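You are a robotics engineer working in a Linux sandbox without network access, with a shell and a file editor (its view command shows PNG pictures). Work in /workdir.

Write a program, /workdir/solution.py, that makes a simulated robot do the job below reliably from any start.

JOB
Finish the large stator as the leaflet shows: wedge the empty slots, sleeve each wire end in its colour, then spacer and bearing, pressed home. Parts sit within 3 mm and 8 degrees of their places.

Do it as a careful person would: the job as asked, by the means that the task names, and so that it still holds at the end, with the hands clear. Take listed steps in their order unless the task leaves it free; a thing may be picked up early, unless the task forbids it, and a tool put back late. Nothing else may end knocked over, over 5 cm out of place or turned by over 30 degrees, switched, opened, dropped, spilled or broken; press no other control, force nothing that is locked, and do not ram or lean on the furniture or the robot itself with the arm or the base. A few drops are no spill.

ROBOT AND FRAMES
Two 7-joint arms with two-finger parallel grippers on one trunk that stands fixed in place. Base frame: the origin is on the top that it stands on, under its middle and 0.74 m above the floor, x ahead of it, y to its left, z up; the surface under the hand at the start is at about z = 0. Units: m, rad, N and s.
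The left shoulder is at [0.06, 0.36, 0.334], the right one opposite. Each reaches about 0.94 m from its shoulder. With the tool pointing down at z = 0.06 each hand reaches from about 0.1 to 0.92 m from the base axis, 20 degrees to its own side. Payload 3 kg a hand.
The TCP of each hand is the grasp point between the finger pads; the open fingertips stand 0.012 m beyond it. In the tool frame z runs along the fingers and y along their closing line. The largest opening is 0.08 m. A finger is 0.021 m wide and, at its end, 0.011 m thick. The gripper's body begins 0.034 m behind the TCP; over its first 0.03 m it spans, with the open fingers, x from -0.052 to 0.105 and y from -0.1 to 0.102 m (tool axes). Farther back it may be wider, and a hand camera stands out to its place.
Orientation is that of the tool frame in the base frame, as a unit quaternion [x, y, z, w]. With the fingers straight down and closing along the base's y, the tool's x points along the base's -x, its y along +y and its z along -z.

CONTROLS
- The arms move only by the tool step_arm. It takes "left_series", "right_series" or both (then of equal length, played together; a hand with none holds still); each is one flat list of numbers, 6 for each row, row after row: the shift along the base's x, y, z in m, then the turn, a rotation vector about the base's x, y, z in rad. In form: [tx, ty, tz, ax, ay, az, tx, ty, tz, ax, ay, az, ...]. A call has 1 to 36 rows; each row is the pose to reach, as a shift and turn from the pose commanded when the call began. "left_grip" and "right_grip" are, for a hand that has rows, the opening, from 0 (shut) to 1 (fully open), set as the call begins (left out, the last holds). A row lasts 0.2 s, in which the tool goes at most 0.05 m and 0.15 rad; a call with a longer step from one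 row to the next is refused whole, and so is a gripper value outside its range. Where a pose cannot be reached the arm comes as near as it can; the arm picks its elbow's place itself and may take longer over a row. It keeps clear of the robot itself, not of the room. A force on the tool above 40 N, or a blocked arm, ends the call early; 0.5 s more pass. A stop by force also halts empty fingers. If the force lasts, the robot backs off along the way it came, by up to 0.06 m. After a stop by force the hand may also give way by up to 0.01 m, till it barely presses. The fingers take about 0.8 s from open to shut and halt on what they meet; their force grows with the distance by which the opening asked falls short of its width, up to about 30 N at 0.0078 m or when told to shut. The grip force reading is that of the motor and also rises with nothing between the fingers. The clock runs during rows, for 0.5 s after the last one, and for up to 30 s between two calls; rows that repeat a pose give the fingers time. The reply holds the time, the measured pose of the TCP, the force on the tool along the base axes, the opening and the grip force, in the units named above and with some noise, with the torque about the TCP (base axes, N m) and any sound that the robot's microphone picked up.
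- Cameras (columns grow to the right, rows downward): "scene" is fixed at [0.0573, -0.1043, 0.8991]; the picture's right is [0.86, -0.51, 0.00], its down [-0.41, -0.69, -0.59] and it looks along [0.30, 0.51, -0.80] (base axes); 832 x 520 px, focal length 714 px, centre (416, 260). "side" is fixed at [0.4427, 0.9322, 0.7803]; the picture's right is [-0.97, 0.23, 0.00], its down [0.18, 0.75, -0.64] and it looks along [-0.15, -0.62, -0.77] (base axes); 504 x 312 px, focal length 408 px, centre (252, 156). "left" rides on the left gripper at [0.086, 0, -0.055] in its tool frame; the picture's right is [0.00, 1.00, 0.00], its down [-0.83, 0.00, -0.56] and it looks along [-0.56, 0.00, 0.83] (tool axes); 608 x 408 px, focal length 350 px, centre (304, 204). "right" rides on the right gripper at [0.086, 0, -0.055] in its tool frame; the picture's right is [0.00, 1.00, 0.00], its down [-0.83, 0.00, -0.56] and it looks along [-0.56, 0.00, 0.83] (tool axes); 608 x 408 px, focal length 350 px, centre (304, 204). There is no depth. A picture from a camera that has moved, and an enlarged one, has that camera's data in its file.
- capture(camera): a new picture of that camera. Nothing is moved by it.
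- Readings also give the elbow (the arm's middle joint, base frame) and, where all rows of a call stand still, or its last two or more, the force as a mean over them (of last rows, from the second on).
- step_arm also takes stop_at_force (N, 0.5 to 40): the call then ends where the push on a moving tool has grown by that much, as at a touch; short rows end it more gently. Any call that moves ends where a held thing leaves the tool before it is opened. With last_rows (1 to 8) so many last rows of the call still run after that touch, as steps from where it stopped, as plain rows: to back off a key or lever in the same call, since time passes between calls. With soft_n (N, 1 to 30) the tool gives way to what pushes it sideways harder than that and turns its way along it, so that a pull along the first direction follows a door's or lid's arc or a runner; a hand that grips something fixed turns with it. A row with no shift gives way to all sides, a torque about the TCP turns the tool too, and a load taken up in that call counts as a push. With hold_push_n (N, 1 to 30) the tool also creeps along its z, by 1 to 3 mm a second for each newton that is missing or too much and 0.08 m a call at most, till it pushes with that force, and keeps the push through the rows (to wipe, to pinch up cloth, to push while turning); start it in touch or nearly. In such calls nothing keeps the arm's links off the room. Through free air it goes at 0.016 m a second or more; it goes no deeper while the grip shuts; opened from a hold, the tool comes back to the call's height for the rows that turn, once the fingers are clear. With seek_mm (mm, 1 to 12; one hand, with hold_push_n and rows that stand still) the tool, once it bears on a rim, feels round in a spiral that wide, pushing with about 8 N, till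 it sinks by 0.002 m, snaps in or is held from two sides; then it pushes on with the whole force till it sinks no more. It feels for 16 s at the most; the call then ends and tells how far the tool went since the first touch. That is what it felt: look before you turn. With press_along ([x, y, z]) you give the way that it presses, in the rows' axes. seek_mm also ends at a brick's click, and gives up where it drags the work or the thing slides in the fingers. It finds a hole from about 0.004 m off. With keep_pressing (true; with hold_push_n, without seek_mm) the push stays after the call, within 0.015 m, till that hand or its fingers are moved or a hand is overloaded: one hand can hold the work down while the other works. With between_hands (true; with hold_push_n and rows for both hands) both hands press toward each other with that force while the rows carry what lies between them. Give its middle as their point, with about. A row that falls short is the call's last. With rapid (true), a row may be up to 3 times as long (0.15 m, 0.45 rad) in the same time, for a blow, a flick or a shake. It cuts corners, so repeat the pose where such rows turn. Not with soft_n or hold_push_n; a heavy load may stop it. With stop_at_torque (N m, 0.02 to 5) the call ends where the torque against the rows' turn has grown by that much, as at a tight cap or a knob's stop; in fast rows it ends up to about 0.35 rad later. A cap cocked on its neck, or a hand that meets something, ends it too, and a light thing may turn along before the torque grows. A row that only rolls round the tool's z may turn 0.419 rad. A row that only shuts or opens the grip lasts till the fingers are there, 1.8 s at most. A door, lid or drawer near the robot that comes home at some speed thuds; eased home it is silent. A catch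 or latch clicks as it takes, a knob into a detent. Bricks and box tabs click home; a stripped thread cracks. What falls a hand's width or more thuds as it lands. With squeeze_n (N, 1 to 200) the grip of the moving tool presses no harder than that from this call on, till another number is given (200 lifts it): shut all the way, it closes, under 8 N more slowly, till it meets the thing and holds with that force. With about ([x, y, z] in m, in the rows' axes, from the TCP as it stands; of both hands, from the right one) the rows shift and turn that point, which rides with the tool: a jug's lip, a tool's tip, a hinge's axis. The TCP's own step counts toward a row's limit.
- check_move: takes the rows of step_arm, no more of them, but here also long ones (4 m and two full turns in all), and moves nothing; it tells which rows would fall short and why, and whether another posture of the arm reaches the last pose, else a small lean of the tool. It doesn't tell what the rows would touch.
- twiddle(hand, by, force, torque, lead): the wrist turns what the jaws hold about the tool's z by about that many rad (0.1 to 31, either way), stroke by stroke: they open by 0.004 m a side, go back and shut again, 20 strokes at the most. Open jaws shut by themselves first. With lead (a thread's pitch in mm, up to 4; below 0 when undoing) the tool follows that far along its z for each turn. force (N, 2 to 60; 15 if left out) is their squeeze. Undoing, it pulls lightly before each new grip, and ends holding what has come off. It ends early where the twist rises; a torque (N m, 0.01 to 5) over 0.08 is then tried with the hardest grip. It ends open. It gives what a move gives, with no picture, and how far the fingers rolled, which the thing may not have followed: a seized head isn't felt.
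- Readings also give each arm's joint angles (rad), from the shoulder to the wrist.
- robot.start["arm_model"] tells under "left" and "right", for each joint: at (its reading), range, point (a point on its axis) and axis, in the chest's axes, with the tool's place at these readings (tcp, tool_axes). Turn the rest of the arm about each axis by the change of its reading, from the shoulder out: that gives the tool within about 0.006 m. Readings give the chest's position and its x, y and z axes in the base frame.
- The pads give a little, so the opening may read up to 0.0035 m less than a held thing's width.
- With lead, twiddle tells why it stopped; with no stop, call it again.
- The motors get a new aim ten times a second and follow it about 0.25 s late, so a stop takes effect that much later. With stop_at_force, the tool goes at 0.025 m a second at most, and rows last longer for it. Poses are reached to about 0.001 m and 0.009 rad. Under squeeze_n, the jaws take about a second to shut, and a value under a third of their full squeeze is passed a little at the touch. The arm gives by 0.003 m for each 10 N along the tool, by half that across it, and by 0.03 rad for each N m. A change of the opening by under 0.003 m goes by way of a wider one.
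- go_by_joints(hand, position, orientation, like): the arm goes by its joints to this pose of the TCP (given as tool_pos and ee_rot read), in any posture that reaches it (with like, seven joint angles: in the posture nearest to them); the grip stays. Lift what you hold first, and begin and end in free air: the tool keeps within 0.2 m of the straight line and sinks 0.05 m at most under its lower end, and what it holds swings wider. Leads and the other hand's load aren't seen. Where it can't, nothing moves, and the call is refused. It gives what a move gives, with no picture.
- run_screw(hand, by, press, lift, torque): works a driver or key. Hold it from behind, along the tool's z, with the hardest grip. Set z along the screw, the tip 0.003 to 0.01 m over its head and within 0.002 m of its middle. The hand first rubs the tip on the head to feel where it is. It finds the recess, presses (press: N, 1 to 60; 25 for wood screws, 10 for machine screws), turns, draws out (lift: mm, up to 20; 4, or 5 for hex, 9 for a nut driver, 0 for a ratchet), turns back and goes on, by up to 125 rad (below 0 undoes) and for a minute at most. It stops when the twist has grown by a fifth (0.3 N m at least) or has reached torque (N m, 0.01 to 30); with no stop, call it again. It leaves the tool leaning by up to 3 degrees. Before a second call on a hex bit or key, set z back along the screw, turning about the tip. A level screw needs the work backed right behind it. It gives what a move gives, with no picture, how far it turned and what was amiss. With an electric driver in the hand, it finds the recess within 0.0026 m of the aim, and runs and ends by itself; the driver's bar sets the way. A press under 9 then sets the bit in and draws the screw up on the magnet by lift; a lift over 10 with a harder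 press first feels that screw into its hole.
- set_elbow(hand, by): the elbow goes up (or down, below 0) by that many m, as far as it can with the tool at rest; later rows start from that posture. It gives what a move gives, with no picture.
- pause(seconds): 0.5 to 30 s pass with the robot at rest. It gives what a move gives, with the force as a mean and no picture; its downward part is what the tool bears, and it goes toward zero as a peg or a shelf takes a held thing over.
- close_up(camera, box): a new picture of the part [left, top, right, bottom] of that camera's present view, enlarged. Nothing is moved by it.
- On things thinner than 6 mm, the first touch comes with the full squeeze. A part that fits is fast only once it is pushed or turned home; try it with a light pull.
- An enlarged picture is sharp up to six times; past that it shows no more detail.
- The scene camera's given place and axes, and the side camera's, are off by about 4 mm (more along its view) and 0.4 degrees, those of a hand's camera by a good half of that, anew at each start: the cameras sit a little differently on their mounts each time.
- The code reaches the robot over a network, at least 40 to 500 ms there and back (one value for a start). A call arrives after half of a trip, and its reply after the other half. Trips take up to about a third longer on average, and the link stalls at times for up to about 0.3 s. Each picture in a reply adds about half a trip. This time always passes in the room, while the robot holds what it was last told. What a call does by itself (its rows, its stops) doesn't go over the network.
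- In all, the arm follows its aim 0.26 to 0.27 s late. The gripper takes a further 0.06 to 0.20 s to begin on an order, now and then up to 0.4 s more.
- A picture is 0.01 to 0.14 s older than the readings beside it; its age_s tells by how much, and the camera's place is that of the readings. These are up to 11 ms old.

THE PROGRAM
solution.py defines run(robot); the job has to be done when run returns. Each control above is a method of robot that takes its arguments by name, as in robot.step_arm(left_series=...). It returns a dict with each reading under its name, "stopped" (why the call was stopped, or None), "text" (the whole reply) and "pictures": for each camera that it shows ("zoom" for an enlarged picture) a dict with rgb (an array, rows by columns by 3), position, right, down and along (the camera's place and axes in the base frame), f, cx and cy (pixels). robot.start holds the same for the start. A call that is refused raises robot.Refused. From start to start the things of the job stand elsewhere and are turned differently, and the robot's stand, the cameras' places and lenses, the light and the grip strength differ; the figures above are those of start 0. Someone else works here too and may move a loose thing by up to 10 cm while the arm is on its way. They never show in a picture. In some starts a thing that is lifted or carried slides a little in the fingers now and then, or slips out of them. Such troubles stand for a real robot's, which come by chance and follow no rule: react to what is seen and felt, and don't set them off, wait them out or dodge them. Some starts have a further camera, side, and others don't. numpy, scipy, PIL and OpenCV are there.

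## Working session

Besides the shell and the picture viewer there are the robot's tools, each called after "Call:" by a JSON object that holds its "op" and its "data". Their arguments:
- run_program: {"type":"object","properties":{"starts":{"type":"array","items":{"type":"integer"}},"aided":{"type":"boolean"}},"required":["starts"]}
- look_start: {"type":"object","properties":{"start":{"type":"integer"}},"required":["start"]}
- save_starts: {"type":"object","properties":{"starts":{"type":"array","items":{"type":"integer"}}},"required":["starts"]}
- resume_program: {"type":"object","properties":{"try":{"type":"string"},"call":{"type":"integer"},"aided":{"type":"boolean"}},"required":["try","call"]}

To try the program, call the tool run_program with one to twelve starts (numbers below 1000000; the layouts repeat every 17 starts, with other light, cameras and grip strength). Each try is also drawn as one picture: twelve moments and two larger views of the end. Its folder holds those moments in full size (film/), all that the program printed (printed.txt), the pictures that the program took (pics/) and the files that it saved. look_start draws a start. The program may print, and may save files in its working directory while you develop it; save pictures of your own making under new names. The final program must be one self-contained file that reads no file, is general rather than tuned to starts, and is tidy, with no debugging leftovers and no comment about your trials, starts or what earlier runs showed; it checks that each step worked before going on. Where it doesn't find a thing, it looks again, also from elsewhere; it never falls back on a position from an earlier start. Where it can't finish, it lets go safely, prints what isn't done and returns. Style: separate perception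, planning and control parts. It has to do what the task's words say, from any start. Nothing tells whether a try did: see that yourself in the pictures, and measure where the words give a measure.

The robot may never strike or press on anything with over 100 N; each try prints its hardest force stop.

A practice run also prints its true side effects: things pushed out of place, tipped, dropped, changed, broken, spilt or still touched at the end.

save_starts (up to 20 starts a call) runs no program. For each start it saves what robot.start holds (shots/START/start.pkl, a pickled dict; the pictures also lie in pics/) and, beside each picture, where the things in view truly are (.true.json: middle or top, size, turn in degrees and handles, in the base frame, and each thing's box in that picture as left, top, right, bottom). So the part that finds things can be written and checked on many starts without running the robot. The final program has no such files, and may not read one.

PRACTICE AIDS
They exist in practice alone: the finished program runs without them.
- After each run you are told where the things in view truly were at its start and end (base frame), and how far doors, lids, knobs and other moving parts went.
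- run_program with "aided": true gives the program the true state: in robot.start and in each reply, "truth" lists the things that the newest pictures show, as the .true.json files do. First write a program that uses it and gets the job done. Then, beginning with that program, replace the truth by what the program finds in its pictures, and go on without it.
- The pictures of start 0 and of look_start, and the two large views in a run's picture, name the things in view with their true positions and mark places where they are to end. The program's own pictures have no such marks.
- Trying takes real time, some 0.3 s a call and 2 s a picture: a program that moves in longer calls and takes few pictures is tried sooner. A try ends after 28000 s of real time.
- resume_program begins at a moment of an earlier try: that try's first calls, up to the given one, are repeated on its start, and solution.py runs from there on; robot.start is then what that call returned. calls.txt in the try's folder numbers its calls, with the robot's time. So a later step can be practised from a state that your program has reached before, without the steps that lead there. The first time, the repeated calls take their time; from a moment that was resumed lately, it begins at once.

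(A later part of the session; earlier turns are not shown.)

```bash
cd /workdir; cat src/25_measure.py src/30_plan.py
```

```text
def calibrate(pictures, stator):
    """The stator's pose and the camera's mount, from pictures of the stator from several sides."""
    edges = stator_edges()
    sigma = np.array([10 * MM, 10 * MM, FIXED, FIXED, FIXED, 5 * DEG] + [3 * MM] * 3 + [0.3 * DEG] * 3)

    def model(numbers, picture):
        picture.camera = picture.given @ nudge(numbers[6:])
        return placed(stator @ nudge(numbers), edges)

    seen = [picture.project(placed(search_level(picture, stator, edges[::2], 9 * MM, 0.75 * MM,
                                                span(3 * DEG, 1.5 * DEG))[1], edges)[::10, :3]) for picture in pictures]

    def gaps(numbers):
        points = [model(numbers, picture)[::10, :3] for picture in pictures]
        return np.concatenate([(picture.project(at) - pixels).ravel() / picture.scale(at).mean() / (3 * MM)
                               for picture, at, pixels in zip(pictures, points, seen)] + [numbers / sigma])

    numbers = least_squares(gaps, np.zeros(12), x_scale=sigma, loss='soft_l1').x
    numbers = fit_edges(pictures, model, sigma, np.array([2, 1.5, 1, 0.7, 0.5, 0.4]) * MM, numbers)
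    score = min(edge_score(picture, model(numbers, picture)) for picture in pictures)
    log('calibrate',(numbers*1e3).round(2),[round(float(edge_score(p, model(numbers, p))),2) for p in pictures]) #DBG
    if score < GOOD_STATOR:
        raise Setback('the stator is not where it was seen')
    return stator @ nudge(numbers), nudge(numbers[6:])


def measure_stator(picture, stator):
    """The stator's pose from close by, or None."""
    edges = stator_edges()
    edges = edges[picture.shows(placed(stator, edges)[:, :3], 8)]
    _, frame = search_level(picture, stator, edges[::2], 6 * MM, 0.75 * MM, span(4 * DEG, 2 * DEG))
    score, frame = refine(picture, frame, edges, [MM, MM, 0.1 * MM, FIXED, FIXED, DEG])
    log('  stator',round(score,2),((frame-stator)[:3,3]*1e3).round(2),(rotation_between(stator,frame)/DEG).round(2)) #DBG
    show('stator',picture,placed(frame,edges)) #DBG
    return frame if score > GOOD_STATOR else None


def seen_edges(picture, shape, frame, depth=WEDGE.length):
    """The edges that a part at this pose would show in the picture, in its own frame."""
    eye = carried(np.linalg.inv(frame), picture.camera[:3, 3])
    return wedge_edges(eye, depth) if shape is WEDGE else tube_edges(shape, eye)


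def measure_part(picture, part):
    """The pose of a waiting part from close by, or None."""
    shape = part.shape
    edges = seen_edges(picture, shape, part.pose, WEDGE.stored - RACK_TOP)
    yaws = span(6 * DEG, 3 * DEG) if shape is WEDGE else (0.0,)
    _, frame = search_level(picture, part.pose, edges, 7 * MM, 0.35 * MM, yaws)
    lean = DEG if shape in (WEDGE, SLEEVE) else FIXED
    score, frame = refine(picture, frame, edges, [MM, MM, 0.05 * MM, lean, lean, 2 * DEG if shape is WEDGE else FIXED])
    share = colour_share(picture, Part(shape, part.colour, frame))
    log('  part',part.colour,round(score,2),round(share,2),((frame-part.pose)[:3,3]*1e3).round(2),(rotation_between(part.pose,frame)/DEG).round(2)) #DBG
    show('part',picture,placed(frame,edges)) #DBG
    return frame if score > 0.4 and share > 0.5 else None


def measure_held(picture, tool, part, held):
    """How a part that should sit like this in the tool truly sits there, or None.

    Between the fingers it can only slide, and turn about their closing line.
    """
    shape = part.shape

    def edges_at(frame):
        return placed(frame, seen_edges(picture, shape, frame))

    def fitted(first):
        edges = seen_edges(picture, shape, tool @ first)
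        step = fit_edges([picture], lambda numbers, _: placed(tool @ nudge(numbers) @ first, edges),
                         [0.3 * MM, 0.5 * MM, 0.15 * MM, 0.5 * DEG, DEG, 0.5 * DEG if shape is WEDGE else FIXED],
                         np.array([1.0, 0.8, 0.6, 0.4]) * MM)
        return edge_score(picture, edges_at(tool @ nudge(step) @ first)), nudge(step) @ first

    score, found = fitted(held)
    offsets, slides = grid(span(6 * MM, 0.4 * MM), [found[1, 3] - held[1, 3]], span(10 * MM, 0.4 * MM)), []
    for swing in span(24 * DEG, 2 * DEG):
        trial = turn(y=swing) @ held
        scores = picture.edge_scores(edges_at(tool @ trial), offsets @ tool[:3, :3].T, 0.15 * MM)
        slides.append((scores.max(), shift(*offsets[scores.argmax()]) @ trial))
    slid_score, slid = fitted(max(slides, key=lambda slide: slide[0])[1])
    log('  held',part.colour,*[(round(s,2),((f-held)[:3,3]*1e3).round(2),(rotation_between(held,f)/DEG).round(1)) for s,f in((score,found),(slid_score,slid))]) #DBG
    if slid_score > score + 0.25:
        score, found = slid_score, slid
    show('held',picture,edges_at(tool@found)) #DBG
    return found if score > 0.3 else None


# ==========================================================================
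# Planning: kinematics, free room, and the choice of hand, grasp and posture
# ==========================================================================

DOWN = pose(axes=np.diag([-1.0, 1.0, -1.0]))
FULL_OPENING = 0.08
TRAVEL_HEIGHT = 0.18        # of the TCP between strokes
SHORT_STROKE = 0.05
APPROACH, LETTING_GO = 10 * MM, 6 * MM      # by how much the fingers then stand wider than the part
TALLEST, FARTHEST = 0.28, 0.64              # height and depth allowed for where the table has not been searched
FINGERTIP, FINGERTIP_FLAT = 12 * MM, 6.5 * MM
YAWS = np.arange(0, 360, 10) * DEG
TILTS = np.array([0, 6, -6, 12, -12, 18, -18, 23, -23, 30, -30, 40, -40]) * DEG
ELBOW_SWINGS = (0.0, 0.7, -0.7, 1.5, -1.5)
# Postures from folded ahead to turned outward, with the shoulder edge-on to the work.  Any way may lead over them.
FOLDED = np.array([(0.6, -0.8, 0.0, 2.45, 0.0, 1.4, -0.8), (0.0, -0.8, 0.0, 2.45, 0.0, 1.4, -0.8),
                   (-1.2, -0.8, 0.0, 2.45, 0.0, 1.4, -0.8), (0.0, 0.2, -1.3, 1.8, 0.2, 1.3, -0.8),
                   (0.85, 0.25, -2.15, 1.95, 0.2, 1.3, -0.8)])
PARKED = {'left': FOLDED[-1], 'right': FOLDED[1]}
LEAST_ROOM = 0.3            # of the margin wished for

# Low and high corners in the tool frame: body, block, plug, camera rod, camera, camera's back, wrist.
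HAND_BODY = np.array([((-33, -103, -110), (33, 101, -34)), ((-54, -19, -85), (-30, 19, -45)),
                      ((-54, -45, -85), (-30, -19, -53)), ((30, -18, -75), (75, 18, -51)),
                      ((75, -14, -75), (106, 14, -49)), ((30, -20, -110), (112, 20, -62)),
                      ((-45, -45, -170), (45, 100, -110))]) * MM


def hand_boxes(opening, load=0.0):
    """The hand's body, its fingers at this opening, and a part that hangs this far below the TCP."""
    gape, boxes = opening / 2 / MM, []
    for side in (-1, 1):
        for half, thick, back, front in ((6.5, 11, 8, 12), (10.5, 11, -8, 8), (10.5, 27, -40, -8)):
            ys = sorted((side * gape, side * (gape + thick)))
            boxes.append(((-half, ys[0], back), (half, ys[1], front)))
    if load:
        boxes.append(((-20, -16, 0), (20, 16, load / MM)))
    return np.concatenate([HAND_BODY, np.array(boxes) * MM])


class Chain:
    """The kinematics of one arm, for many postures at once."""

    def __init__(self, start, hand):
        model = start['arm_model'][hand]
        chest = pose(start['chest position'], np.array(start['chest axes']).T)
        self.zero = np.array(model['at'])
        self.low, self.high = np.array(model['range']).T
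        self.low[1] = max(self.low[1], -1.4)      # leaning back farther, the arm comes too near its own foot
        self.points = carried(chest, np.array(model['point']))
        self.axes = np.array(model['axis']) @ chest[:3, :3].T
        self.axes /= np.linalg.norm(self.axes, axis=1, keepdims=True)
        self.tool = chest @ pose(model['tcp'], Rotation.from_matrix(np.array(model['tool_axes']).T).as_matrix())

    def forward(self, postures):
        """The tool's poses, and a point and the direction of each joint's axis."""
        link = np.tile(np.eye(4), (len(postures), 1, 1))
        points, axes = np.empty((2, len(postures), 7, 3))
        for j, (point, axis) in enumerate(zip(self.points, self.axes)):
            points[:, j], axes[:, j] = link[:, :3, :3] @ point + link[:, :3, 3], link[:, :3, :3] @ axis
            cross, angle = np.cross(np.eye(3), axis), (postures[:, j] - self.zero[j])[:, None, None]
            link[:, :3, :3] = link[:, :3, :3] @ (np.eye(3) + np.sin(angle) * cross + (1 - np.cos(angle)) * (cross @ cross))
            link[:, :3, 3] = points[:, j] - link[:, :3, :3] @ point
        return link @ self.tool, points, axes

    def inverse(self, goals, postures, steps):
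        """Postures near the given ones for these tool poses, and whether each got there."""
        for _ in range(steps):
            tools, points, axes = self.forward(postures)
            error = np.c_[goals[:, :3, 3] - tools[:, :3, 3], 0.3 * rotation_between(tools, goals)]
            slopes = np.concatenate([np.cross(axes, tools[:, None, :3, 3] - points), 0.3 * axes], 2)
            slopes *= np.clip(self.slack(postures) / 0.15, 0.2, 1)[..., None] ** 0.5
            step = (slopes @ np.linalg.solve(slopes.transpose(0, 2, 1) @ slopes + 1e-4 * np.eye(6), error[..., None]))[..., 0]
            step *= np.clip(self.slack(postures) / 0.15, 0.2, 1) ** 0.5
            step /= np.maximum(1, np.abs(step).max(1, keepdims=True) / 0.5)
            postures = np.clip(postures + step, self.low + 0.012, self.high - 0.012)
        return postures, np.linalg.norm(error, axis=1) < MM

    def slack(self, postures):
        return np.minimum(postures - self.low, self.high - postures)

    def seeds(self, goals):
        """For each goal, first guesses with the elbow swung to several sides."""
        hand = np.sign(self.axes[0, 2])
        offset = goals[:, :2, 3] - 0.2 * goals[:, :2, 2] - self.points[0, :2]
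        heading = hand * np.arctan2(offset[:, 1], offset[:, 0])
        roll = heading - hand * np.arctan2(-goals[:, 1, 0], -goals[:, 0, 0])
        middle = (self.low[6] + self.high[6]) / 2
        seeds = np.tile([0, -0.3, 0, 2.5, 0, 0.9, 0], (len(goals), len(ELBOW_SWINGS), 1))
        seeds[..., 0], seeds[..., 2] = heading[:, None] - np.array(ELBOW_SWINGS), np.array(ELBOW_SWINGS) * hand
        seeds[..., 6] = ((roll - middle + np.pi) % (2 * np.pi) - np.pi + middle)[:, None]
        return np.clip(seeds.reshape(-1, 7), self.low + 0.1, self.high - 0.1)

    def spheres(self, postures):
        """Spheres (centre and radius) round the arm from its shoulder to its elbow, and from there to its hand."""
        tools, points, axes = self.forward(postures)

        def along(first, last, radius, count):
            centres = first[:, None] + np.linspace(0, 1, count)[:, None] * (last - first)[:, None]
            return np.concatenate([centres, np.full(centres.shape[:2] + (1,), radius)], 2)

        shoulder, elbow, wrist = points[:, 1], points[:, 3], points[:, 5]
        flange = tools[:, :3, 3] - 0.16 * tools[:, :3, 2]
        upper = [along(shoulder - 0.07 * axes[:, 1], shoulder + 0.07 * axes[:, 1], 0.062, 4),
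                 along(shoulder, points[:, 2], 0.062, 6)]
        middle, beside = (elbow + 2 * wrist) / 3, 0.08 * axes[:, 5]
        lower = [along(elbow, middle, 0.062, 5), along(middle + 0.6 * beside, wrist + beside, 0.05, 3),
                 along(wrist, flange - 0.085 * tools[:, :3, 2], 0.056, 2),
                 along(flange, flange - 0.045 * tools[:, :3, 2], 0.048, 2)]
        return np.concatenate(upper, 1), np.concatenate(lower, 1)

    def foot(self):
        """Spheres round the arm's foot and column, with the distance that the robot keeps from them."""
        x, y, _ = self.points[0]
        return np.array([[x + dx, y, z, radius] for dx, z, radius in (
            (0, 0.0, 0.108), (0, 0.04, 0.108), (0, 0.08, 0.104), (0, 0.12, 0.098), (0, 0.16, 0.07), (0, 0.20, 0.07),
            (0, 0.24, 0.07), (0, 0.28, 0.07), (-0.05, 0.02, 0.12), (-0.1, 0.02, 0.11))])


def spheres(points, radius, margin):
    """Obstacles are rows of a centre, a radius and the margin wished for round it."""
    points = np.asarray(points, float).reshape(-1, 3)
    return np.c_[points, np.broadcast_to(radius, len(points)), np.full(len(points), margin)]


def obstacles_of(scene, aim=None):
    """Spheres round all that is known on the table, but for the part, wire or shaft at the aim."""
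    groups = [spheres([(0.0, 0, z) for z in (0.0, 0.04, 0.08)], 0.055, 15 * MM),
              spheres([(-0.01 - 0.1 * z, 0, z) for z in np.arange(0.1, 0.8, 0.01)], np.linspace(0.04, 0.07, 70), 15 * MM)]
    if scene.stator is None:
        return np.vstack(groups)
    posts = [spheres(carried(part.pose, grid([0.0], [0.0], -np.arange(0, part.shape.length, 5 * MM))),
                     part.shape.width / 2, 12 * MM) for part in scene.parts if part.shape in (WEDGE, SLEEVE)]
    posts += [spheres(carried(part.pose, arc((0, 0, -5 * MM), part.shape.width / 2 - 5 * MM, 8)[:, :3]), 6 * MM, 12 * MM)
              for part in scene.parts if part.shape in (SPACER, BEARING)]
    for angle in WIRE_ANGLES:
        heights = np.arange(78, 115, 3) * MM
        sleeved = any(seat.shape is SLEEVE and seat.angle == angle for seat in scene.filled)
        posts.append(spheres(carried(scene.stator @ turn(z=angle), grid([SLEEVE.radius], [0.0], heights)),
                             np.where(sleeved & (heights < SLEEVE.home), SLEEVE.width / 2, MM), 7 * MM))
    posts.append(spheres(carried(scene.stator, grid([0.0], [0.0], np.arange(81, 110, 4) * MM)), 6 * MM, 7 * MM))
    groups += [post for post in posts
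               if aim is None or np.linalg.norm(post[:, :2].mean(0) - aim[:2, 3]) > 5 * MM]
    disc = grid(span(60 * MM, 6 * MM), span(60 * MM, 6 * MM), [WINDING_TOP - 4 * MM])
    groups.append(spheres(carried(scene.stator, disc[np.hypot(*disc[:, :2].T) < 56 * MM]), 4 * MM, 3 * MM))
    wall = np.vstack([arc((0, 0, z), STATOR_RADIUS - 6 * MM, 40)[:, :3] for z in np.arange(20, 61, 10) * MM])
    groups.append(spheres(carried(scene.stator, wall), 7 * MM, 8 * MM))
    nest = grid(span(51 * MM, 8.5 * MM), span(68 * MM, 8.5 * MM), [8 * MM])
    groups.append(spheres(carried(scene.stator, nest[np.hypot(*nest[:, :2].T) > 50 * MM]), 8 * MM, 8 * MM))
    for rack in scene.racks:
        board = grid(span(72 * MM, 9 * MM), span(14 * MM, 7 * MM), [RACK_TOP / 2])
        groups.append(spheres(carried(rack, board), RACK_TOP / 2 + MM, 4 * MM))
    if scene.leaflet is not None:
        y, rise = grid(span(LEAFLET_WIDTH / 2 + 0.015, 0.015), np.linspace(0, 1, 21)).T
        face = np.c_[rise * LEAFLET_LEAN + 16 * MM, y, rise * LEAFLET_HEIGHT - 8 * MM]
        groups.append(spheres(carried(scene.leaflet, face), 20 * MM, 16 * MM))
    return np.vstack(groups)


def room_round_boxes(tools, boxes, obstacles):
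    """For each tool pose, the least distance of its boxes from an obstacle, in margins."""
    obstacles = np.broadcast_to(obstacles, (len(tools),) + obstacles.shape[-2:])
    local = ((obstacles[..., :3] - tools[:, None, :3, 3]) @ tools[:, :3, :3]).astype(np.float32)
    distance = np.inf
    for low, high in boxes.astype(np.float32):
        outside = local - np.clip(local, low, high)
        distance = np.minimum(distance, np.einsum('ijk,ijk->ij', outside, outside))
    return ((np.sqrt(distance) - obstacles[..., 3]) / obstacles[..., 4]).min(1, initial=1.0)


@dataclass
class Stroke:
    """A way straight down to a pose: the pose above it, and the posture in which the arm starts there."""
    hand: str
    low: np.ndarray
    high: np.ndarray
    posture: np.ndarray
    cost: float


class Planner:
    def __init__(self, start, scene):
        self.scene = scene
        self.chains = {hand: Chain(start, hand) for hand in HANDS}
        self.feet = np.vstack([chain.foot() for chain in self.chains.values()])
        self.idle_arm = {hand: np.concatenate(self.chains[other].spheres(PARKED[other][None]), 1)[0]
                         for hand, other in zip(HANDS, HANDS[::-1])}

    def headroom(self, points):
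        """How far these points are from the table, from unsearched things on it, and from the wall behind it."""
        floor, wall = TALLEST, FARTHEST
        if self.scene.leaflet is not None:
            floor = TALLEST * (np.linalg.norm(points[..., :2] - self.scene.stator[:2, 3], axis=-1) > WORK_RADIUS + 0.1)
            wall = self.scene.leaflet[0, 3] + LEAFLET_DEPTH - 20 * MM
        return np.minimum(points[..., 2] - floor, wall - points[..., 0])

    def hand_room(self, tools, boxes, obstacles, least_margin=MM):
        """Free room round the hand, in margins up to 1, from the things, the arms' feet and the table."""
        obstacles = np.vstack([obstacles, spheres(self.feet[:, :3], self.feet[:, 3], 15 * MM)])
        obstacles[:, 4] = np.maximum(obstacles[:, 4], least_margin)
        obstacles = obstacles[cdist(obstacles[:, :3], tools[:, :3, 3]).min(1) - obstacles[:, 3] < 0.23]
        room = np.concatenate([room_round_boxes(tools[k:k + 200], boxes, obstacles) for k in range(0, len(tools), 200)])
        for k, box in enumerate(boxes):
            corners = grid(*box.T) @ tools[:, :3, :3].transpose(0, 2, 1) + tools[:, None, :3, 3]
            margin = max(least_margin, 12 * MM if k < len(HAND_BODY) else MM)
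            room = np.minimum(room, self.headroom(corners).min(1) / margin)
        return room

    def arm_room(self, hand, postures, obstacles):
        """Free room round the arm's links, and between its hand and its own upper arm."""
        chain, margin = self.chains[hand], 30 * MM
        upper, lower = chain.spheres(postures)
        links = np.concatenate([upper[:, -2:], lower], 1)
        obstacles = np.vstack([obstacles[::5, :4], self.feet, self.idle_arm[hand] + [0, 0, 0, 25 * MM]])
        distance = (cdist(links[..., :3].reshape(-1, 3), obstacles[:, :3]) - obstacles[:, 3]).min(1)
        distance = np.minimum(distance.reshape(links.shape[:2]), self.headroom(links)) - links[..., 3]
        shoulder, wrist = upper[:, :7, None], lower[:, None, 4:] + [0, 0, 0, 15 * MM]
        own = np.linalg.norm(shoulder[..., :3] - wrist[..., :3], axis=-1) - shoulder[..., 3] - wrist[..., 3]
        upper = np.concatenate([upper, np.full(upper.shape[:2] + (1,), margin)], 2)
        return np.minimum(np.minimum(distance.min(1), own.min((1, 2))) / margin,
                          room_round_boxes(chain.forward(postures)[0], HAND_BODY, upper))

    def strokes(self, hand, lows, opening, now, aim=None, shortest=SHORT_STROKE):
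        """The best stroke down to each of these poses that has one, the best of all first."""
        chain, obstacles, boxes = self.chains[hand], obstacles_of(self.scene, aim), hand_boxes(opening)
        lows = np.array(lows)
        room = self.hand_room(lows, boxes, obstacles)
        clear = np.flatnonzero(room > LEAST_ROOM)
        postures, index = chain.seeds(lows[clear]), np.repeat(clear, len(ELBOW_SWINGS))
        room, slack, best = room[index], np.full(len(index), np.inf), {}
        for rise, onward in ((0.0, 0.0), (0.5, 0.0), (1.0, 0.0), (1.0, 0.5), (1.0, 1.0)):
            if not len(index):
                break
            goals = lows[index]
            goals[:, 2, 3] += rise * shortest
            goals[:, 2, 3] += onward * np.maximum(TRAVEL_HEIGHT - goals[:, 2, 3], 0)
            before = postures
            postures, there = chain.inverse(goals, postures, 12 if rise else 50)
            there &= (np.abs(postures - before).max(1) < 0.7) | (rise == 0)
            room = np.minimum(room, self.arm_room(hand, postures, obstacles))
            stretch = np.linalg.norm(chain.forward(postures)[1][:, 5] - chain.points[1], axis=1)
            slack = np.min([slack, chain.slack(postures).min(1), 8 * (0.72 - stretch)], 0)
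            keep = there & (room > LEAST_ROOM)
            postures, goals, index, room, slack = (array[keep] for array in (postures, goals, index, room, slack))
            if rise == 1:
                costs = (4 * (1 - room) + 2 * np.clip(1 - slack / 0.25, 0, 1) ** 2 + 1.5 * (1 - onward)
                         + 0.4 * np.abs(postures[:, 2]) + 0.05 * np.abs(postures - now).sum(1))
                for k, goal, posture, cost in zip(index, goals, postures, costs):
                    if k not in best or cost < best[k].cost:
                        best[k] = Stroke(hand, lows[k], goal, posture, cost)
        return sorted(best.values(), key=lambda stroke: stroke.cost)

    def route(self, hand, start, goal, boxes):
        """Postures to go through, by straight lines in the joints, or None: the shortest way on a roadmap."""
        chain, obstacles = self.chains[hand], obstacles_of(self.scene)

        def rooms(postures):
            tools = chain.forward(postures)[0]
            return self.hand_room(tools, boxes, obstacles, 20 * MM), self.arm_room(hand, postures, obstacles), tools[:, 2, 3]

        ends = np.array([start, goal])
        end_hand, end_arm, _ = rooms(ends)

        def fit(postures):
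            hand_room, arm_room, height = rooms(postures)
            wanted = (end_hand - 0.1 + 2 * cdist(postures, ends, 'chebyshev')).min(1)
            return (hand_room >= np.minimum(wanted, 0.95)) & (arm_room >= min(end_arm.min() - 0.1, 0.6)), height

        def clear(one, other):
            good, height = fit(np.linspace(one, other, int(np.abs(other - one).max() / 0.05) + 3))
            return good.all() and height.min() > min(height[0], height[-1]) - 0.03

        random = np.random.default_rng(0)
        for count in (0, 60, 500):
            shares = np.clip(random.uniform(-0.5, 1.5, (count, 1)), 0, 1)
            nodes = start + shares * (goal - start) + random.normal(size=(count, 7)) * random.uniform(0.05, 0.6, (count, 1))
            nodes = np.clip(np.vstack([FOLDED, nodes]), chain.low + 0.03, chain.high - 0.03)
            way = shortest_way(np.vstack([ends, nodes[fit(nodes)[0]]]), clear)
            if way:
                return way
        return None


def shortest_way(nodes, clear):
    """The shortest way from the first node to the second, or None.  Its legs are checked as they are needed."""
    lengths, checked = cdist(nodes, nodes) + 0.5, set()
    for _ in range(300):
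        before, path = dijkstra(lengths, indices=1, return_predecessors=True)[1], [0]
        if before[0] < 0:
            break
        while path[-1] != 1:
            path.append(before[path[-1]])
        for leg in zip(path, path[1:]):
            if leg not in checked and not clear(*nodes[list(leg)]):
                lengths[leg] = lengths[leg[::-1]] = 0
                break
            checked.add(leg)
        else:
            return list(nodes[path[1:]])
    return None


@dataclass
class Transfer:
    """How a part gets from one place to another, and how it sits in the tool meanwhile."""
    part: Part
    held: np.ndarray
    width: float
    pick: Stroke
    place: Stroke
    cost: float


def grasp(shape, tilt):
    """The tool's pose, in the part's frame, when it grips the part leaning about the closing line."""
    rise = max(0.0, FINGERTIP * (np.cos(tilt) - 1) + FINGERTIP_FLAT * abs(np.sin(tilt)))
    return shift(z=shape.hold + rise) @ turn(y=tilt) @ DOWN


def symmetries(shape):
    return np.array([turn(z=yaw) for yaw in ((0, np.pi) if shape is WEDGE else YAWS)])


def plan_transfers(planner, parts, target, postures, active):
    """Ways to take one of these like parts to the target, the best first.

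    The active hand and an upright tool are preferred.
    """
    shape, transfers = parts[0].shape, []
    sides = [(shape.width, turn())] + [(shape.thickness, turn(z=np.pi / 2))] * (shape is WEDGE)
    for handicap, hand, tilt in sorted((3 * abs(tilt) + 2.5 * (hand != active), hand, tilt)
                                       for hand in HANDS for tilt in TILTS):
        if transfers and transfers[0].cost < handicap + 1:
            break
        for width, side in sides:
            tool = side @ grasp(shape, tilt)
            tools = symmetries(shape) @ tool
            places = planner.strokes(hand, target @ tools, width + LETTING_GO, postures[hand], target)
            for part in parts if places else []:
                for pick in planner.strokes(hand, part.pose @ tools, width + APPROACH, postures[hand], part.pose)[:2]:
                    place = min(places, key=lambda stroke: stroke.cost + 0.1 * np.abs(stroke.posture - pick.posture).sum())
                    transfers.append(Transfer(part, np.linalg.inv(tool), width, pick, place,
                                              handicap + pick.cost + place.cost))
        transfers.sort(key=lambda transfer: transfer.cost)
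    return transfers


def plan_views(planner, hand, camera, now):
    """Places from which the hand's camera sees the stator from sides that differ widely, the farthest first."""
    middle, views = carried(planner.scene.stator, np.array([0, 0, RIM_TOP])), []
    for distance, count in ((0.33, 1), (0.21, 3)):
        back = pose(-carried(camera, np.array([0, 0, distance])))
        tools = [pose(middle) @ turn(z=yaw) @ turn(y=tilt) @ DOWN @ back for yaw in YAWS[::2] for tilt in (0, 20 * DEG)]
        strokes = planner.strokes(hand, tools, FULL_OPENING, now, shortest=0)

        def likeness(stroke):
            return sum(max(0, 2 - np.linalg.norm(rotation_between(view.high, stroke.high))) ** 2 for view in views)

        for _ in range(min(count, len(strokes))):
            views.append(min(strokes, key=lambda stroke: stroke.cost + likeness(stroke)))
            strokes = [stroke for stroke in strokes if stroke is not views[-1]]
    return views
```

```bash
cd /workdir; cat src/40_control.py src/50_job.py src/90_debug.py; cat dev/b.sh dev/lg.sh dev/lib.py
```

```text
# ==========================================================================
# Control: one arm with its gripper and camera
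# ==========================================================================

def floats(values):
    return [float(value) for value in np.ravel(values)]


class Arm:
    def __init__(self, robot, hand, planner):
        self.robot, self.hand, self.planner = robot, hand, planner
        self.reply = robot.start
        self.aim = self.pose
        self.load = 0.0
        self.mount, self.cast = None, np.zeros(2)
        camera = robot.start['pictures'][hand]
        self.view_size = np.array(camera['rgb'].shape[1::-1])
        self.view = dict(camera, rgb=np.zeros((1, 1, 3)))
        self.camera = np.linalg.inv(pose(self.pose[:3, 3], planner.chains[hand].tool[:3, :3])) @ camera_pose(camera)

    def reading(self, name):
        return np.array(self.reply[f'{self.hand}_{name}'])

    @property
    def pose(self):
        return pose(self.reading('tool_pos'), Rotation.from_quat(self.reading('ee_rot')).as_matrix())

    @property
    def posture(self):
        return self.reading('joint angles')

    @property
    def width(self):
        return float(self.reading('width'))

    def travel(self, posture, goal=None):
        """Go through free air to this posture, or to the tool pose that it stands for."""
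        route = self.planner.route(self.hand, self.posture, posture, hand_boxes(self.width, self.load))
        if route is None:
            log('  no route',self.hand,self.posture.tolist(),posture.round(3).tolist()) #DBG
            raise Setback('no clear way for the arm')
        for stop in route:
            self.hop(stop, goal if stop is route[-1] else None)

    def hop(self, posture, goal=None):
        """Go straight to a posture by the joints.

        Close to the robot's own body that is refused: such a hop is halved, and its last bit goes by rows.
        """
        tool = self.planner.chains[self.hand].forward(posture[None])[0][0] if goal is None else goal
        try:
            self.reply = self.robot.go_by_joints(hand=self.hand, position=floats(tool[:3, 3]), like=floats(posture),
                                                 orientation=floats(Rotation.from_matrix(tool[:3, :3]).as_quat()))
            stopped = self.reply['stopped']
            self.aim = self.pose if stopped else tool
        except self.robot.Refused:
            log('  refused',self.posture,posture) #DBG
            if np.abs(posture - self.posture).max() > 0.4 and np.linalg.norm(tool - self.aim) > 0.15:
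                self.hop((self.posture + posture) / 2)
                return self.hop(posture, goal)
            stopped = self.move(tool) if self.reaches(tool) else 'out of reach'
        if np.abs(self.posture-posture).max()>.15: log('  other posture',self.posture,posture) #DBG
        if stopped:
            raise Setback(f'the arm did not get there ({stopped})')

    def rows(self, goal, step):
        """Rows of step_arm for a straight line from the commanded pose to the goal."""
        move, twist = goal[:3, 3] - self.aim[:3, 3], rotation_between(self.aim, goal)
        count = int(np.clip(np.ceil(max(np.linalg.norm(move) / step, np.linalg.norm(twist) / 0.1)), 1, 30))
        return np.linspace(0, 1, count + 1)[1:, None] * np.r_[move, twist]

    def reaches(self, goal):
        reply = self.robot.check_move(**{f'{self.hand}_series': floats(self.rows(goal, 0.02))})
        if reply.get(f'{self.hand} hand would fall short'): log('  short',self.pose[:3,3],goal[:3,3],self.posture,reply['text']) #DBG
        return not reply.get(f'{self.hand} hand would fall short')

    def move(self, goal, step=0.02, rest=0, opening=None, force=None):
        """Move in a straight line, then rest for some rows.  Returns why it stopped early, or None."""
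        rows = self.rows(goal, step)
        order = {f'{self.hand}_series': floats(np.vstack([rows] + [rows[-1]] * rest))}
        if opening is not None:
            order[f'{self.hand}_grip'] = float(min(opening / FULL_OPENING, 1))
        if force is not None:
            order['stop_at_force'] = force
        self.reply = self.robot.step_arm(**order)
        stopped = self.reply['stopped'] or ('out of reach' if 'out of reach' in self.reply['text'] else None)
        self.aim = self.pose if stopped else goal
        return stopped

    def at_height(self, z):
        return shift(z=z - self.aim[2, 3]) @ self.aim

    def grip(self, opening):
        return self.move(self.aim, rest=1, opening=opening)

    def settle(self, goal, tolerance=0.45 * MM):
        """Bring the measured TCP over the goal's place."""
        self.move(goal, 4 * MM, rest=1)
        for _ in range(4):
            error = goal[:2, 3] - self.pose[:2, 3]
            if np.linalg.norm(error) < tolerance:
                break
            self.move(shift(*0.6 * error) @ self.aim, rest=1)

    def picture(self, data):
        return Picture(data, np.eye(4) if self.mount is None else self.mount, self.cast)

    def close_up(self, corner, size):
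        box = np.round(np.r_[corner, corner + size]).astype(int).tolist()
        self.last=self.robot.close_up(camera=self.hand, box=box); return self.last['pictures']['zoom'] #DBG
        return self.robot.close_up(camera=self.hand, box=box)['pictures']['zoom']

    def look(self, points):
        """A picture enlarged as far as it still holds these points."""
        local = carried(np.linalg.inv(self.pose @ self.camera), np.array(points))
        pixels = [self.view['cx'], self.view['cy']] + self.view['f'] * local[:, :2] / local[:, 2:]
        size = self.view_size * np.clip((np.ptp(pixels, axis=0) / self.view_size).max(), 0.2, 1)
        middle = (pixels.min(0) + pixels.max(0)) / 2
        return self.picture(self.close_up(np.clip(middle - size / 2, 0, self.view_size - size), size))

    def overview(self):
        """The camera's whole view at twice its size, from four enlarged quarters."""
        half = self.view_size // 2
        quarters = [[self.close_up(half * (column, row), half) for column in (0, 1)] for row in (0, 1)]
        rgb = np.vstack([np.hstack([quarter['rgb'] for quarter in row]) for row in quarters])
        picture = self.picture(dict(quarters[0][0], rgb=rgb))
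        picture.balance()
        self.cast = picture.cast
        return picture

    def tool_in(self, picture):
        """Where the tool stood when its camera took the picture."""
        return picture.given @ np.linalg.inv(self.camera)


# ==========================================================================
# The job
# ==========================================================================

CLEAR_HEIGHT = 0.42
SURVEY_PLACES = ((0.385, 0.25, 0.55),)
TOUCH = 3.0
PROBES = np.array([(0, 0), (0, 0), (1, 0), (-1, 0), (0, 1), (0, -1), (2, 0), (-2, 0)]) * MM


class Job:
    def __init__(self, robot):
        self.scene = Scene()
        self.planner = Planner(robot.start, self.scene)
        self.arms = {hand: Arm(robot, hand, self.planner) for hand in HANDS}
        self.arm = self.arms['right']

    def use(self, hand):
        """Let this hand work, with the other one out of its way."""
        if hand != self.arm.hand:
            self.arm.travel(PARKED[self.arm.hand])
            self.arms[hand].reply = self.arm.reply
            self.arm = self.arms[hand]

    def view_from(self, tools):
        strokes = self.planner.strokes(self.arm.hand, tools, FULL_OPENING, self.arm.posture, shortest=0)
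        if not strokes:
            raise Setback('no place to look from')
        self.arm.travel(strokes[0].posture, strokes[0].high)
        self.arm.move(self.arm.aim, rest=1)

    def survey(self):
        arm, scene = self.arm, self.scene
        for place in SURVEY_PLACES:
            self.view_from([pose(place, [[0, 1, 0], [1, 0, 0], [0, 0, -1]]) @ np.linalg.inv(arm.camera)])
            picture = arm.overview()
            show('survey',picture,np.zeros((0,6))) #DBG
            scene.stator = find_stator(picture)
            scene.leaflet = find_leaflet(picture, scene.stator)
            if arm.mount is None:
                scene.racks, scene.parts = read_overview(picture, scene.stator)
                self.calibrate()
                picture.camera = picture.given @ arm.mount
                scene.leaflet = find_leaflet(picture, scene.stator)
            scene.racks, scene.parts = read_overview(picture, scene.stator)

    def calibrate(self):
        arm, pictures = self.arm, []
        for stroke in plan_views(self.planner, arm.hand, arm.camera, arm.posture):
            arm.travel(stroke.posture, stroke.high)
            arm.move(arm.aim, rest=1)
            pictures.append(arm.look(carried(self.scene.stator, arc((0, 0, RIM_TOP), STATOR_RADIUS + 12 * MM)[:, :3])))
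        self.scene.stator, arm.mount = calibrate(pictures, self.scene.stator)
        for p in pictures: show('calib',p,placed(self.scene.stator,stator_edges())) #DBG

    def pick(self, transfer):
        arm, part, stroke = self.arm, transfer.part, transfer.pick
        arm.grip(transfer.width + APPROACH)
        arm.travel(stroke.posture, stroke.high)
        if not arm.reaches(stroke.low):
            raise Setback('out of reach')
        arm.move(shift(z=SHORT_STROKE) @ stroke.low, rest=2)
        part.pose = stroke.low @ transfer.held
        found = measure_part(arm.look(box_round(part.pose, part.shape, 10 * MM)), part)
        if found is None:
            raise Setback('not seen where it was')
        goal = stood_up(found) @ np.linalg.inv(part.pose) @ stroke.low
        part.pose = stood_up(found)
        arm.move(shift(z=22 * MM) @ goal, 0.01)
        stopped = arm.move(goal, 4 * MM, rest=1, force=5)
        log('  pick err',((arm.pose-goal)[:3,3]*1e3).round(2),stopped) #DBG
        if stopped:
            raise Setback('the fingers met something')
        arm.grip(0)
        log('  width',arm.width,arm.reading('contact_force')) #DBG
        if not -3 * MM < arm.width - transfer.width < MM:
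            raise Setback('the grip missed')
        held = np.linalg.inv(arm.pose) @ part.pose
        held[1, 3] = 0
        self.scene.parts.remove(part)
        arm.load = part.shape.length + part.shape.hold
        stopped = arm.move(shift(z=25 * MM) @ goal, 5 * MM) or arm.move(arm.at_height(stroke.high[2, 3]))
        if stopped:
            raise Setback(stopped)
        return held

    def insert(self, seat, transfer, held):
        arm, part, shape, stroke = self.arm, transfer.part, seat.shape, transfer.place
        arm.travel(stroke.posture, stroke.high)
        over = shape.entry + shape.length
        planned = np.linalg.inv(self.scene.stator) @ stroke.low @ transfer.held

        def tool_for(top, probe=(0, 0)):
            return (self.scene.stator @ shift(z=top - shape.release) @ planned @ shift(*probe) @ np.linalg.inv(held))

        for probe in PROBES:
            stopped = arm.move(tool_for(over + 15 * MM), rest=2)
            if stopped:
                raise Setback(stopped)
            stator = measure_stator(arm.look(box_round(seat.pose(self.scene.stator, 70 * MM), shape, 45 * MM)), self.scene.stator)
            if stator is None:
                raise Setback('the stator is not where it was')
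            self.scene.stator = stator
            picture = arm.look(box_round(arm.pose @ held, shape, 6 * MM))
            held = measure_held(picture, arm.tool_in(picture), part, held)
            held is None or true_held(arm.last,arm.tool_in(picture)@held,part) #DBG
            if held is None:
                raise Setback('the part is not seen in the fingers')
            goal = tool_for(over + 2.5 * MM, probe)
            arm.move(goal, 4 * MM, rest=1)
            log('  hover err',((arm.pose-goal)[:3,3]*1e3).round(2)) #DBG
            goal = tool_for(over - 4 * MM, probe)
            stopped = arm.move(goal, 0.7 * MM, force=TOUCH)
            log('  entry err',((arm.pose-goal)[:3,3]*1e3).round(2),str(stopped)[:60],arm.reading('contact_force')) #DBG
            if not stopped:
                goal = tool_for(shape.release, probe)
                stopped = arm.move(goal, 1.5 * MM, force=2 * TOUCH)
                log('  down err',((arm.pose-goal)[:3,3]*1e3).round(2),str(stopped)[:60],arm.reading('contact_force')) #DBG
                break
        else:
            raise Setback('it does not go in')
        arm.grip(transfer.width + LETTING_GO)
        arm.load = 0.0
        self.scene.filled.append(seat)
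        if shape in (SPACER, BEARING):
            self.press_ring(seat, tool_for(shape.release))
        arm.move(shift(z=30 * MM) @ arm.aim, 5 * MM)
        arm.move(arm.at_height(max(stroke.high[2, 3], arm.aim[2, 3])), rest=2)
        p=arm.look(box_round(seat.pose(self.scene.stator, shape.home), shape, 20 * MM)); show('done',p,np.zeros((0,6))) #DBG

    def press_ring(self, seat, tool):
        arm, shape = self.arm, seat.shape
        arm.move(shift(z=shape.release + 20 * MM - tool[2, 3]) @ tool, 4 * MM)
        arm.grip(16 * MM)
        stopped = arm.move(arm.at_height(shape.home + FINGERTIP - 5 * MM), 1.2 * MM, force=18)
        log('  press',(arm.pose[2,3]-FINGERTIP-shape.home)*1e3,stopped,'snap' in arm.reply['text']) #DBG

    def fit(self, seat):
        parts = [part for part in self.scene.parts if part.colour == seat.colour]
        if not parts:
            raise Setback('no plan: no part')
        postures = {hand: arm.posture for hand, arm in self.arms.items()}
        transfers = plan_transfers(self.planner, parts, seat.pose(self.scene.stator, seat.shape.release), postures, self.arm.hand)
        if not transfers:
            raise Setback('no plan')
        transfer = transfers[0]
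        log(seat,transfer.pick.hand,round(transfer.cost,2),'tilt',round(np.arcsin(transfer.pick.low[2,0])/DEG),'t',self.arm.reply['time']) #DBG
        self.use(transfer.pick.hand)
        if self.arm.mount is None:
            self.calibrate()
        self.insert(seat, transfer, self.pick(transfer))

    def do(self):
        for arm in self.arms.values():
            arm.move(arm.at_height(CLEAR_HEIGHT), 0.04)
        self.use('left')
        self.survey()
        seats = ([Seat(WEDGE, 'white', angle * DEG) for angle in (180, 0, 90, 270)]
                 + [Seat(SLEEVE, colour, angle) for colour, angle in zip(SLEEVE_COLOURS, WIRE_ANGLES)]
                 + [Seat(SPACER, 'brass', 0.0), Seat(BEARING, 'steel', 0.0)])
        for seat in seats:
            for attempt in range(3):
                try:
                    self.fit(seat)
                    break
                except Setback as setback:
                    log('SETBACK',seat,setback,'t',self.arm.reply['time'],'tcp',self.arm.pose[:3,3],'w',self.arm.width)
                    if 'no plan' in str(setback): break
                    arm=self.arm
                    show('setback',arm.picture(arm.robot.capture(camera=arm.hand)['pictures'][arm.hand]),np.zeros((0,6)))
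                    arm.grip(arm.width+8*MM); arm.load=0
                    arm.move(arm.at_height(max(.16,arm.aim[2,3])))
                    self.survey()
                    truth(arm.robot,self.scene)


def run(robot):
    try:
        Job(robot).do()
    except Setback as setback:
        print('Not done:', setback)


from PIL import Image as _Image
_count=[0]
np.set_printoptions(suppress=True,precision=3,linewidth=200,legacy='1.25')
def show(name,picture,edges):
    im=np.clip(picture.rgb,0,255).astype(np.uint8)
    for u in picture.project(edges[:,:3]): cv2.circle(im,tuple(int(v) for v in np.round(np.clip(u,-1e4,1e4)*8)),8,(0,255,0),-1,cv2.LINE_AA,3)
    _count[0]+=1; _Image.fromarray(im).save('d%03d_%s.jpg'%(_count[0],name),quality=90)
def log(*a):
    with open('log.txt','a') as f: print(*a,file=f)

def things_of(reply):
    T=reply.get('truth') or []
    return T.get('things',[]) if isinstance(T,dict) else T
def true_held(reply,frame,part):
    mid=carried(frame,np.array([0,0,-part.shape.length/2]))
    for t in things_of(reply):
        if part.shape.name in t['name'] and np.linalg.norm(mid-t['centre'])<.02 and 'rack' not in t['name']:
            log('    TRUE-est',((t['centre']-mid)*1e3).round(1),'tilt',t.get('tilt'),'est tilt',round(np.arccos(min(1,frame[2,2]))/DEG,1))
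def truth(robot,scene):
    for t in things_of(robot.capture(camera='scene')):
        if any(k in t['name'] for k in('wedge','sleeve','spacer','shielded','large stator')) and (t.get('tilt') or 'rack' in t['name']): log('    T',t['name'],t['centre'],t['yaw'],t['tilt'])
#!/bin/bash
cd /workdir; cat src/*.py > solution.py; python3 -m py_compile solution.py && echo built
#!/bin/bash
# compact log: dev/lg.sh run-prefix [pattern]
for d in /workdir/runs/$1*; do echo "== $(basename $d) $(cat $d/printed.txt | tail -3)"; grep -E "${2:-SETBACK|TRUE|^[a-z]|    T |refused|short|no route|other post}" $d/log.txt | sed 's/array//g; s/stopped in row/row/; s/the commanded pose.*one//; s/  */ /g' | cut -c1-${W:-200}; done
import sys,glob,json,time,pickle; sys.path.insert(0,'/workdir/dev')
for _f in sorted(glob.glob('/workdir/src/[0-8]*.py')): exec(compile(open(_f).read(),_f,'exec'))
from PIL import Image
from layouts import layout,start
from stitch import stitched
from mont import mont
np.set_printoptions(suppress=True,precision=3,linewidth=200,legacy='1.25')
def raw(f):
    d=json.load(open(f+'.json')); d['rgb']=np.array(Image.open(f+'.png').convert('RGB')); return d
def draw(pic,X,im=None,col=(0,255,0),r=1):
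    if im is None: im=np.clip(pic.rgb,0,255).astype(np.uint8)
    for u in pic.project(X[:,:3]): cv2.circle(im,tuple(int(v) for v in np.round(np.clip(u,-1e4,1e4)*8)),int(8*r),col,-1,cv2.LINE_AA,3)
    return im
def zooms(run): return sorted(f[:-4] for f in glob.glob(f'/workdir/runs/{run}/pics/*_zoom.png'))
def over(run,k=0):
    Z=[raw(f) for f in zooms(run)[k:k+4]]; p=Picture(dict(Z[0],rgb=np.vstack([np.hstack([z['rgb'] for z in Z[:2]]),np.hstack([z['rgb'] for z in Z[2:]])]))); p.balance(); return p

log=print
def show(*a): pass
```

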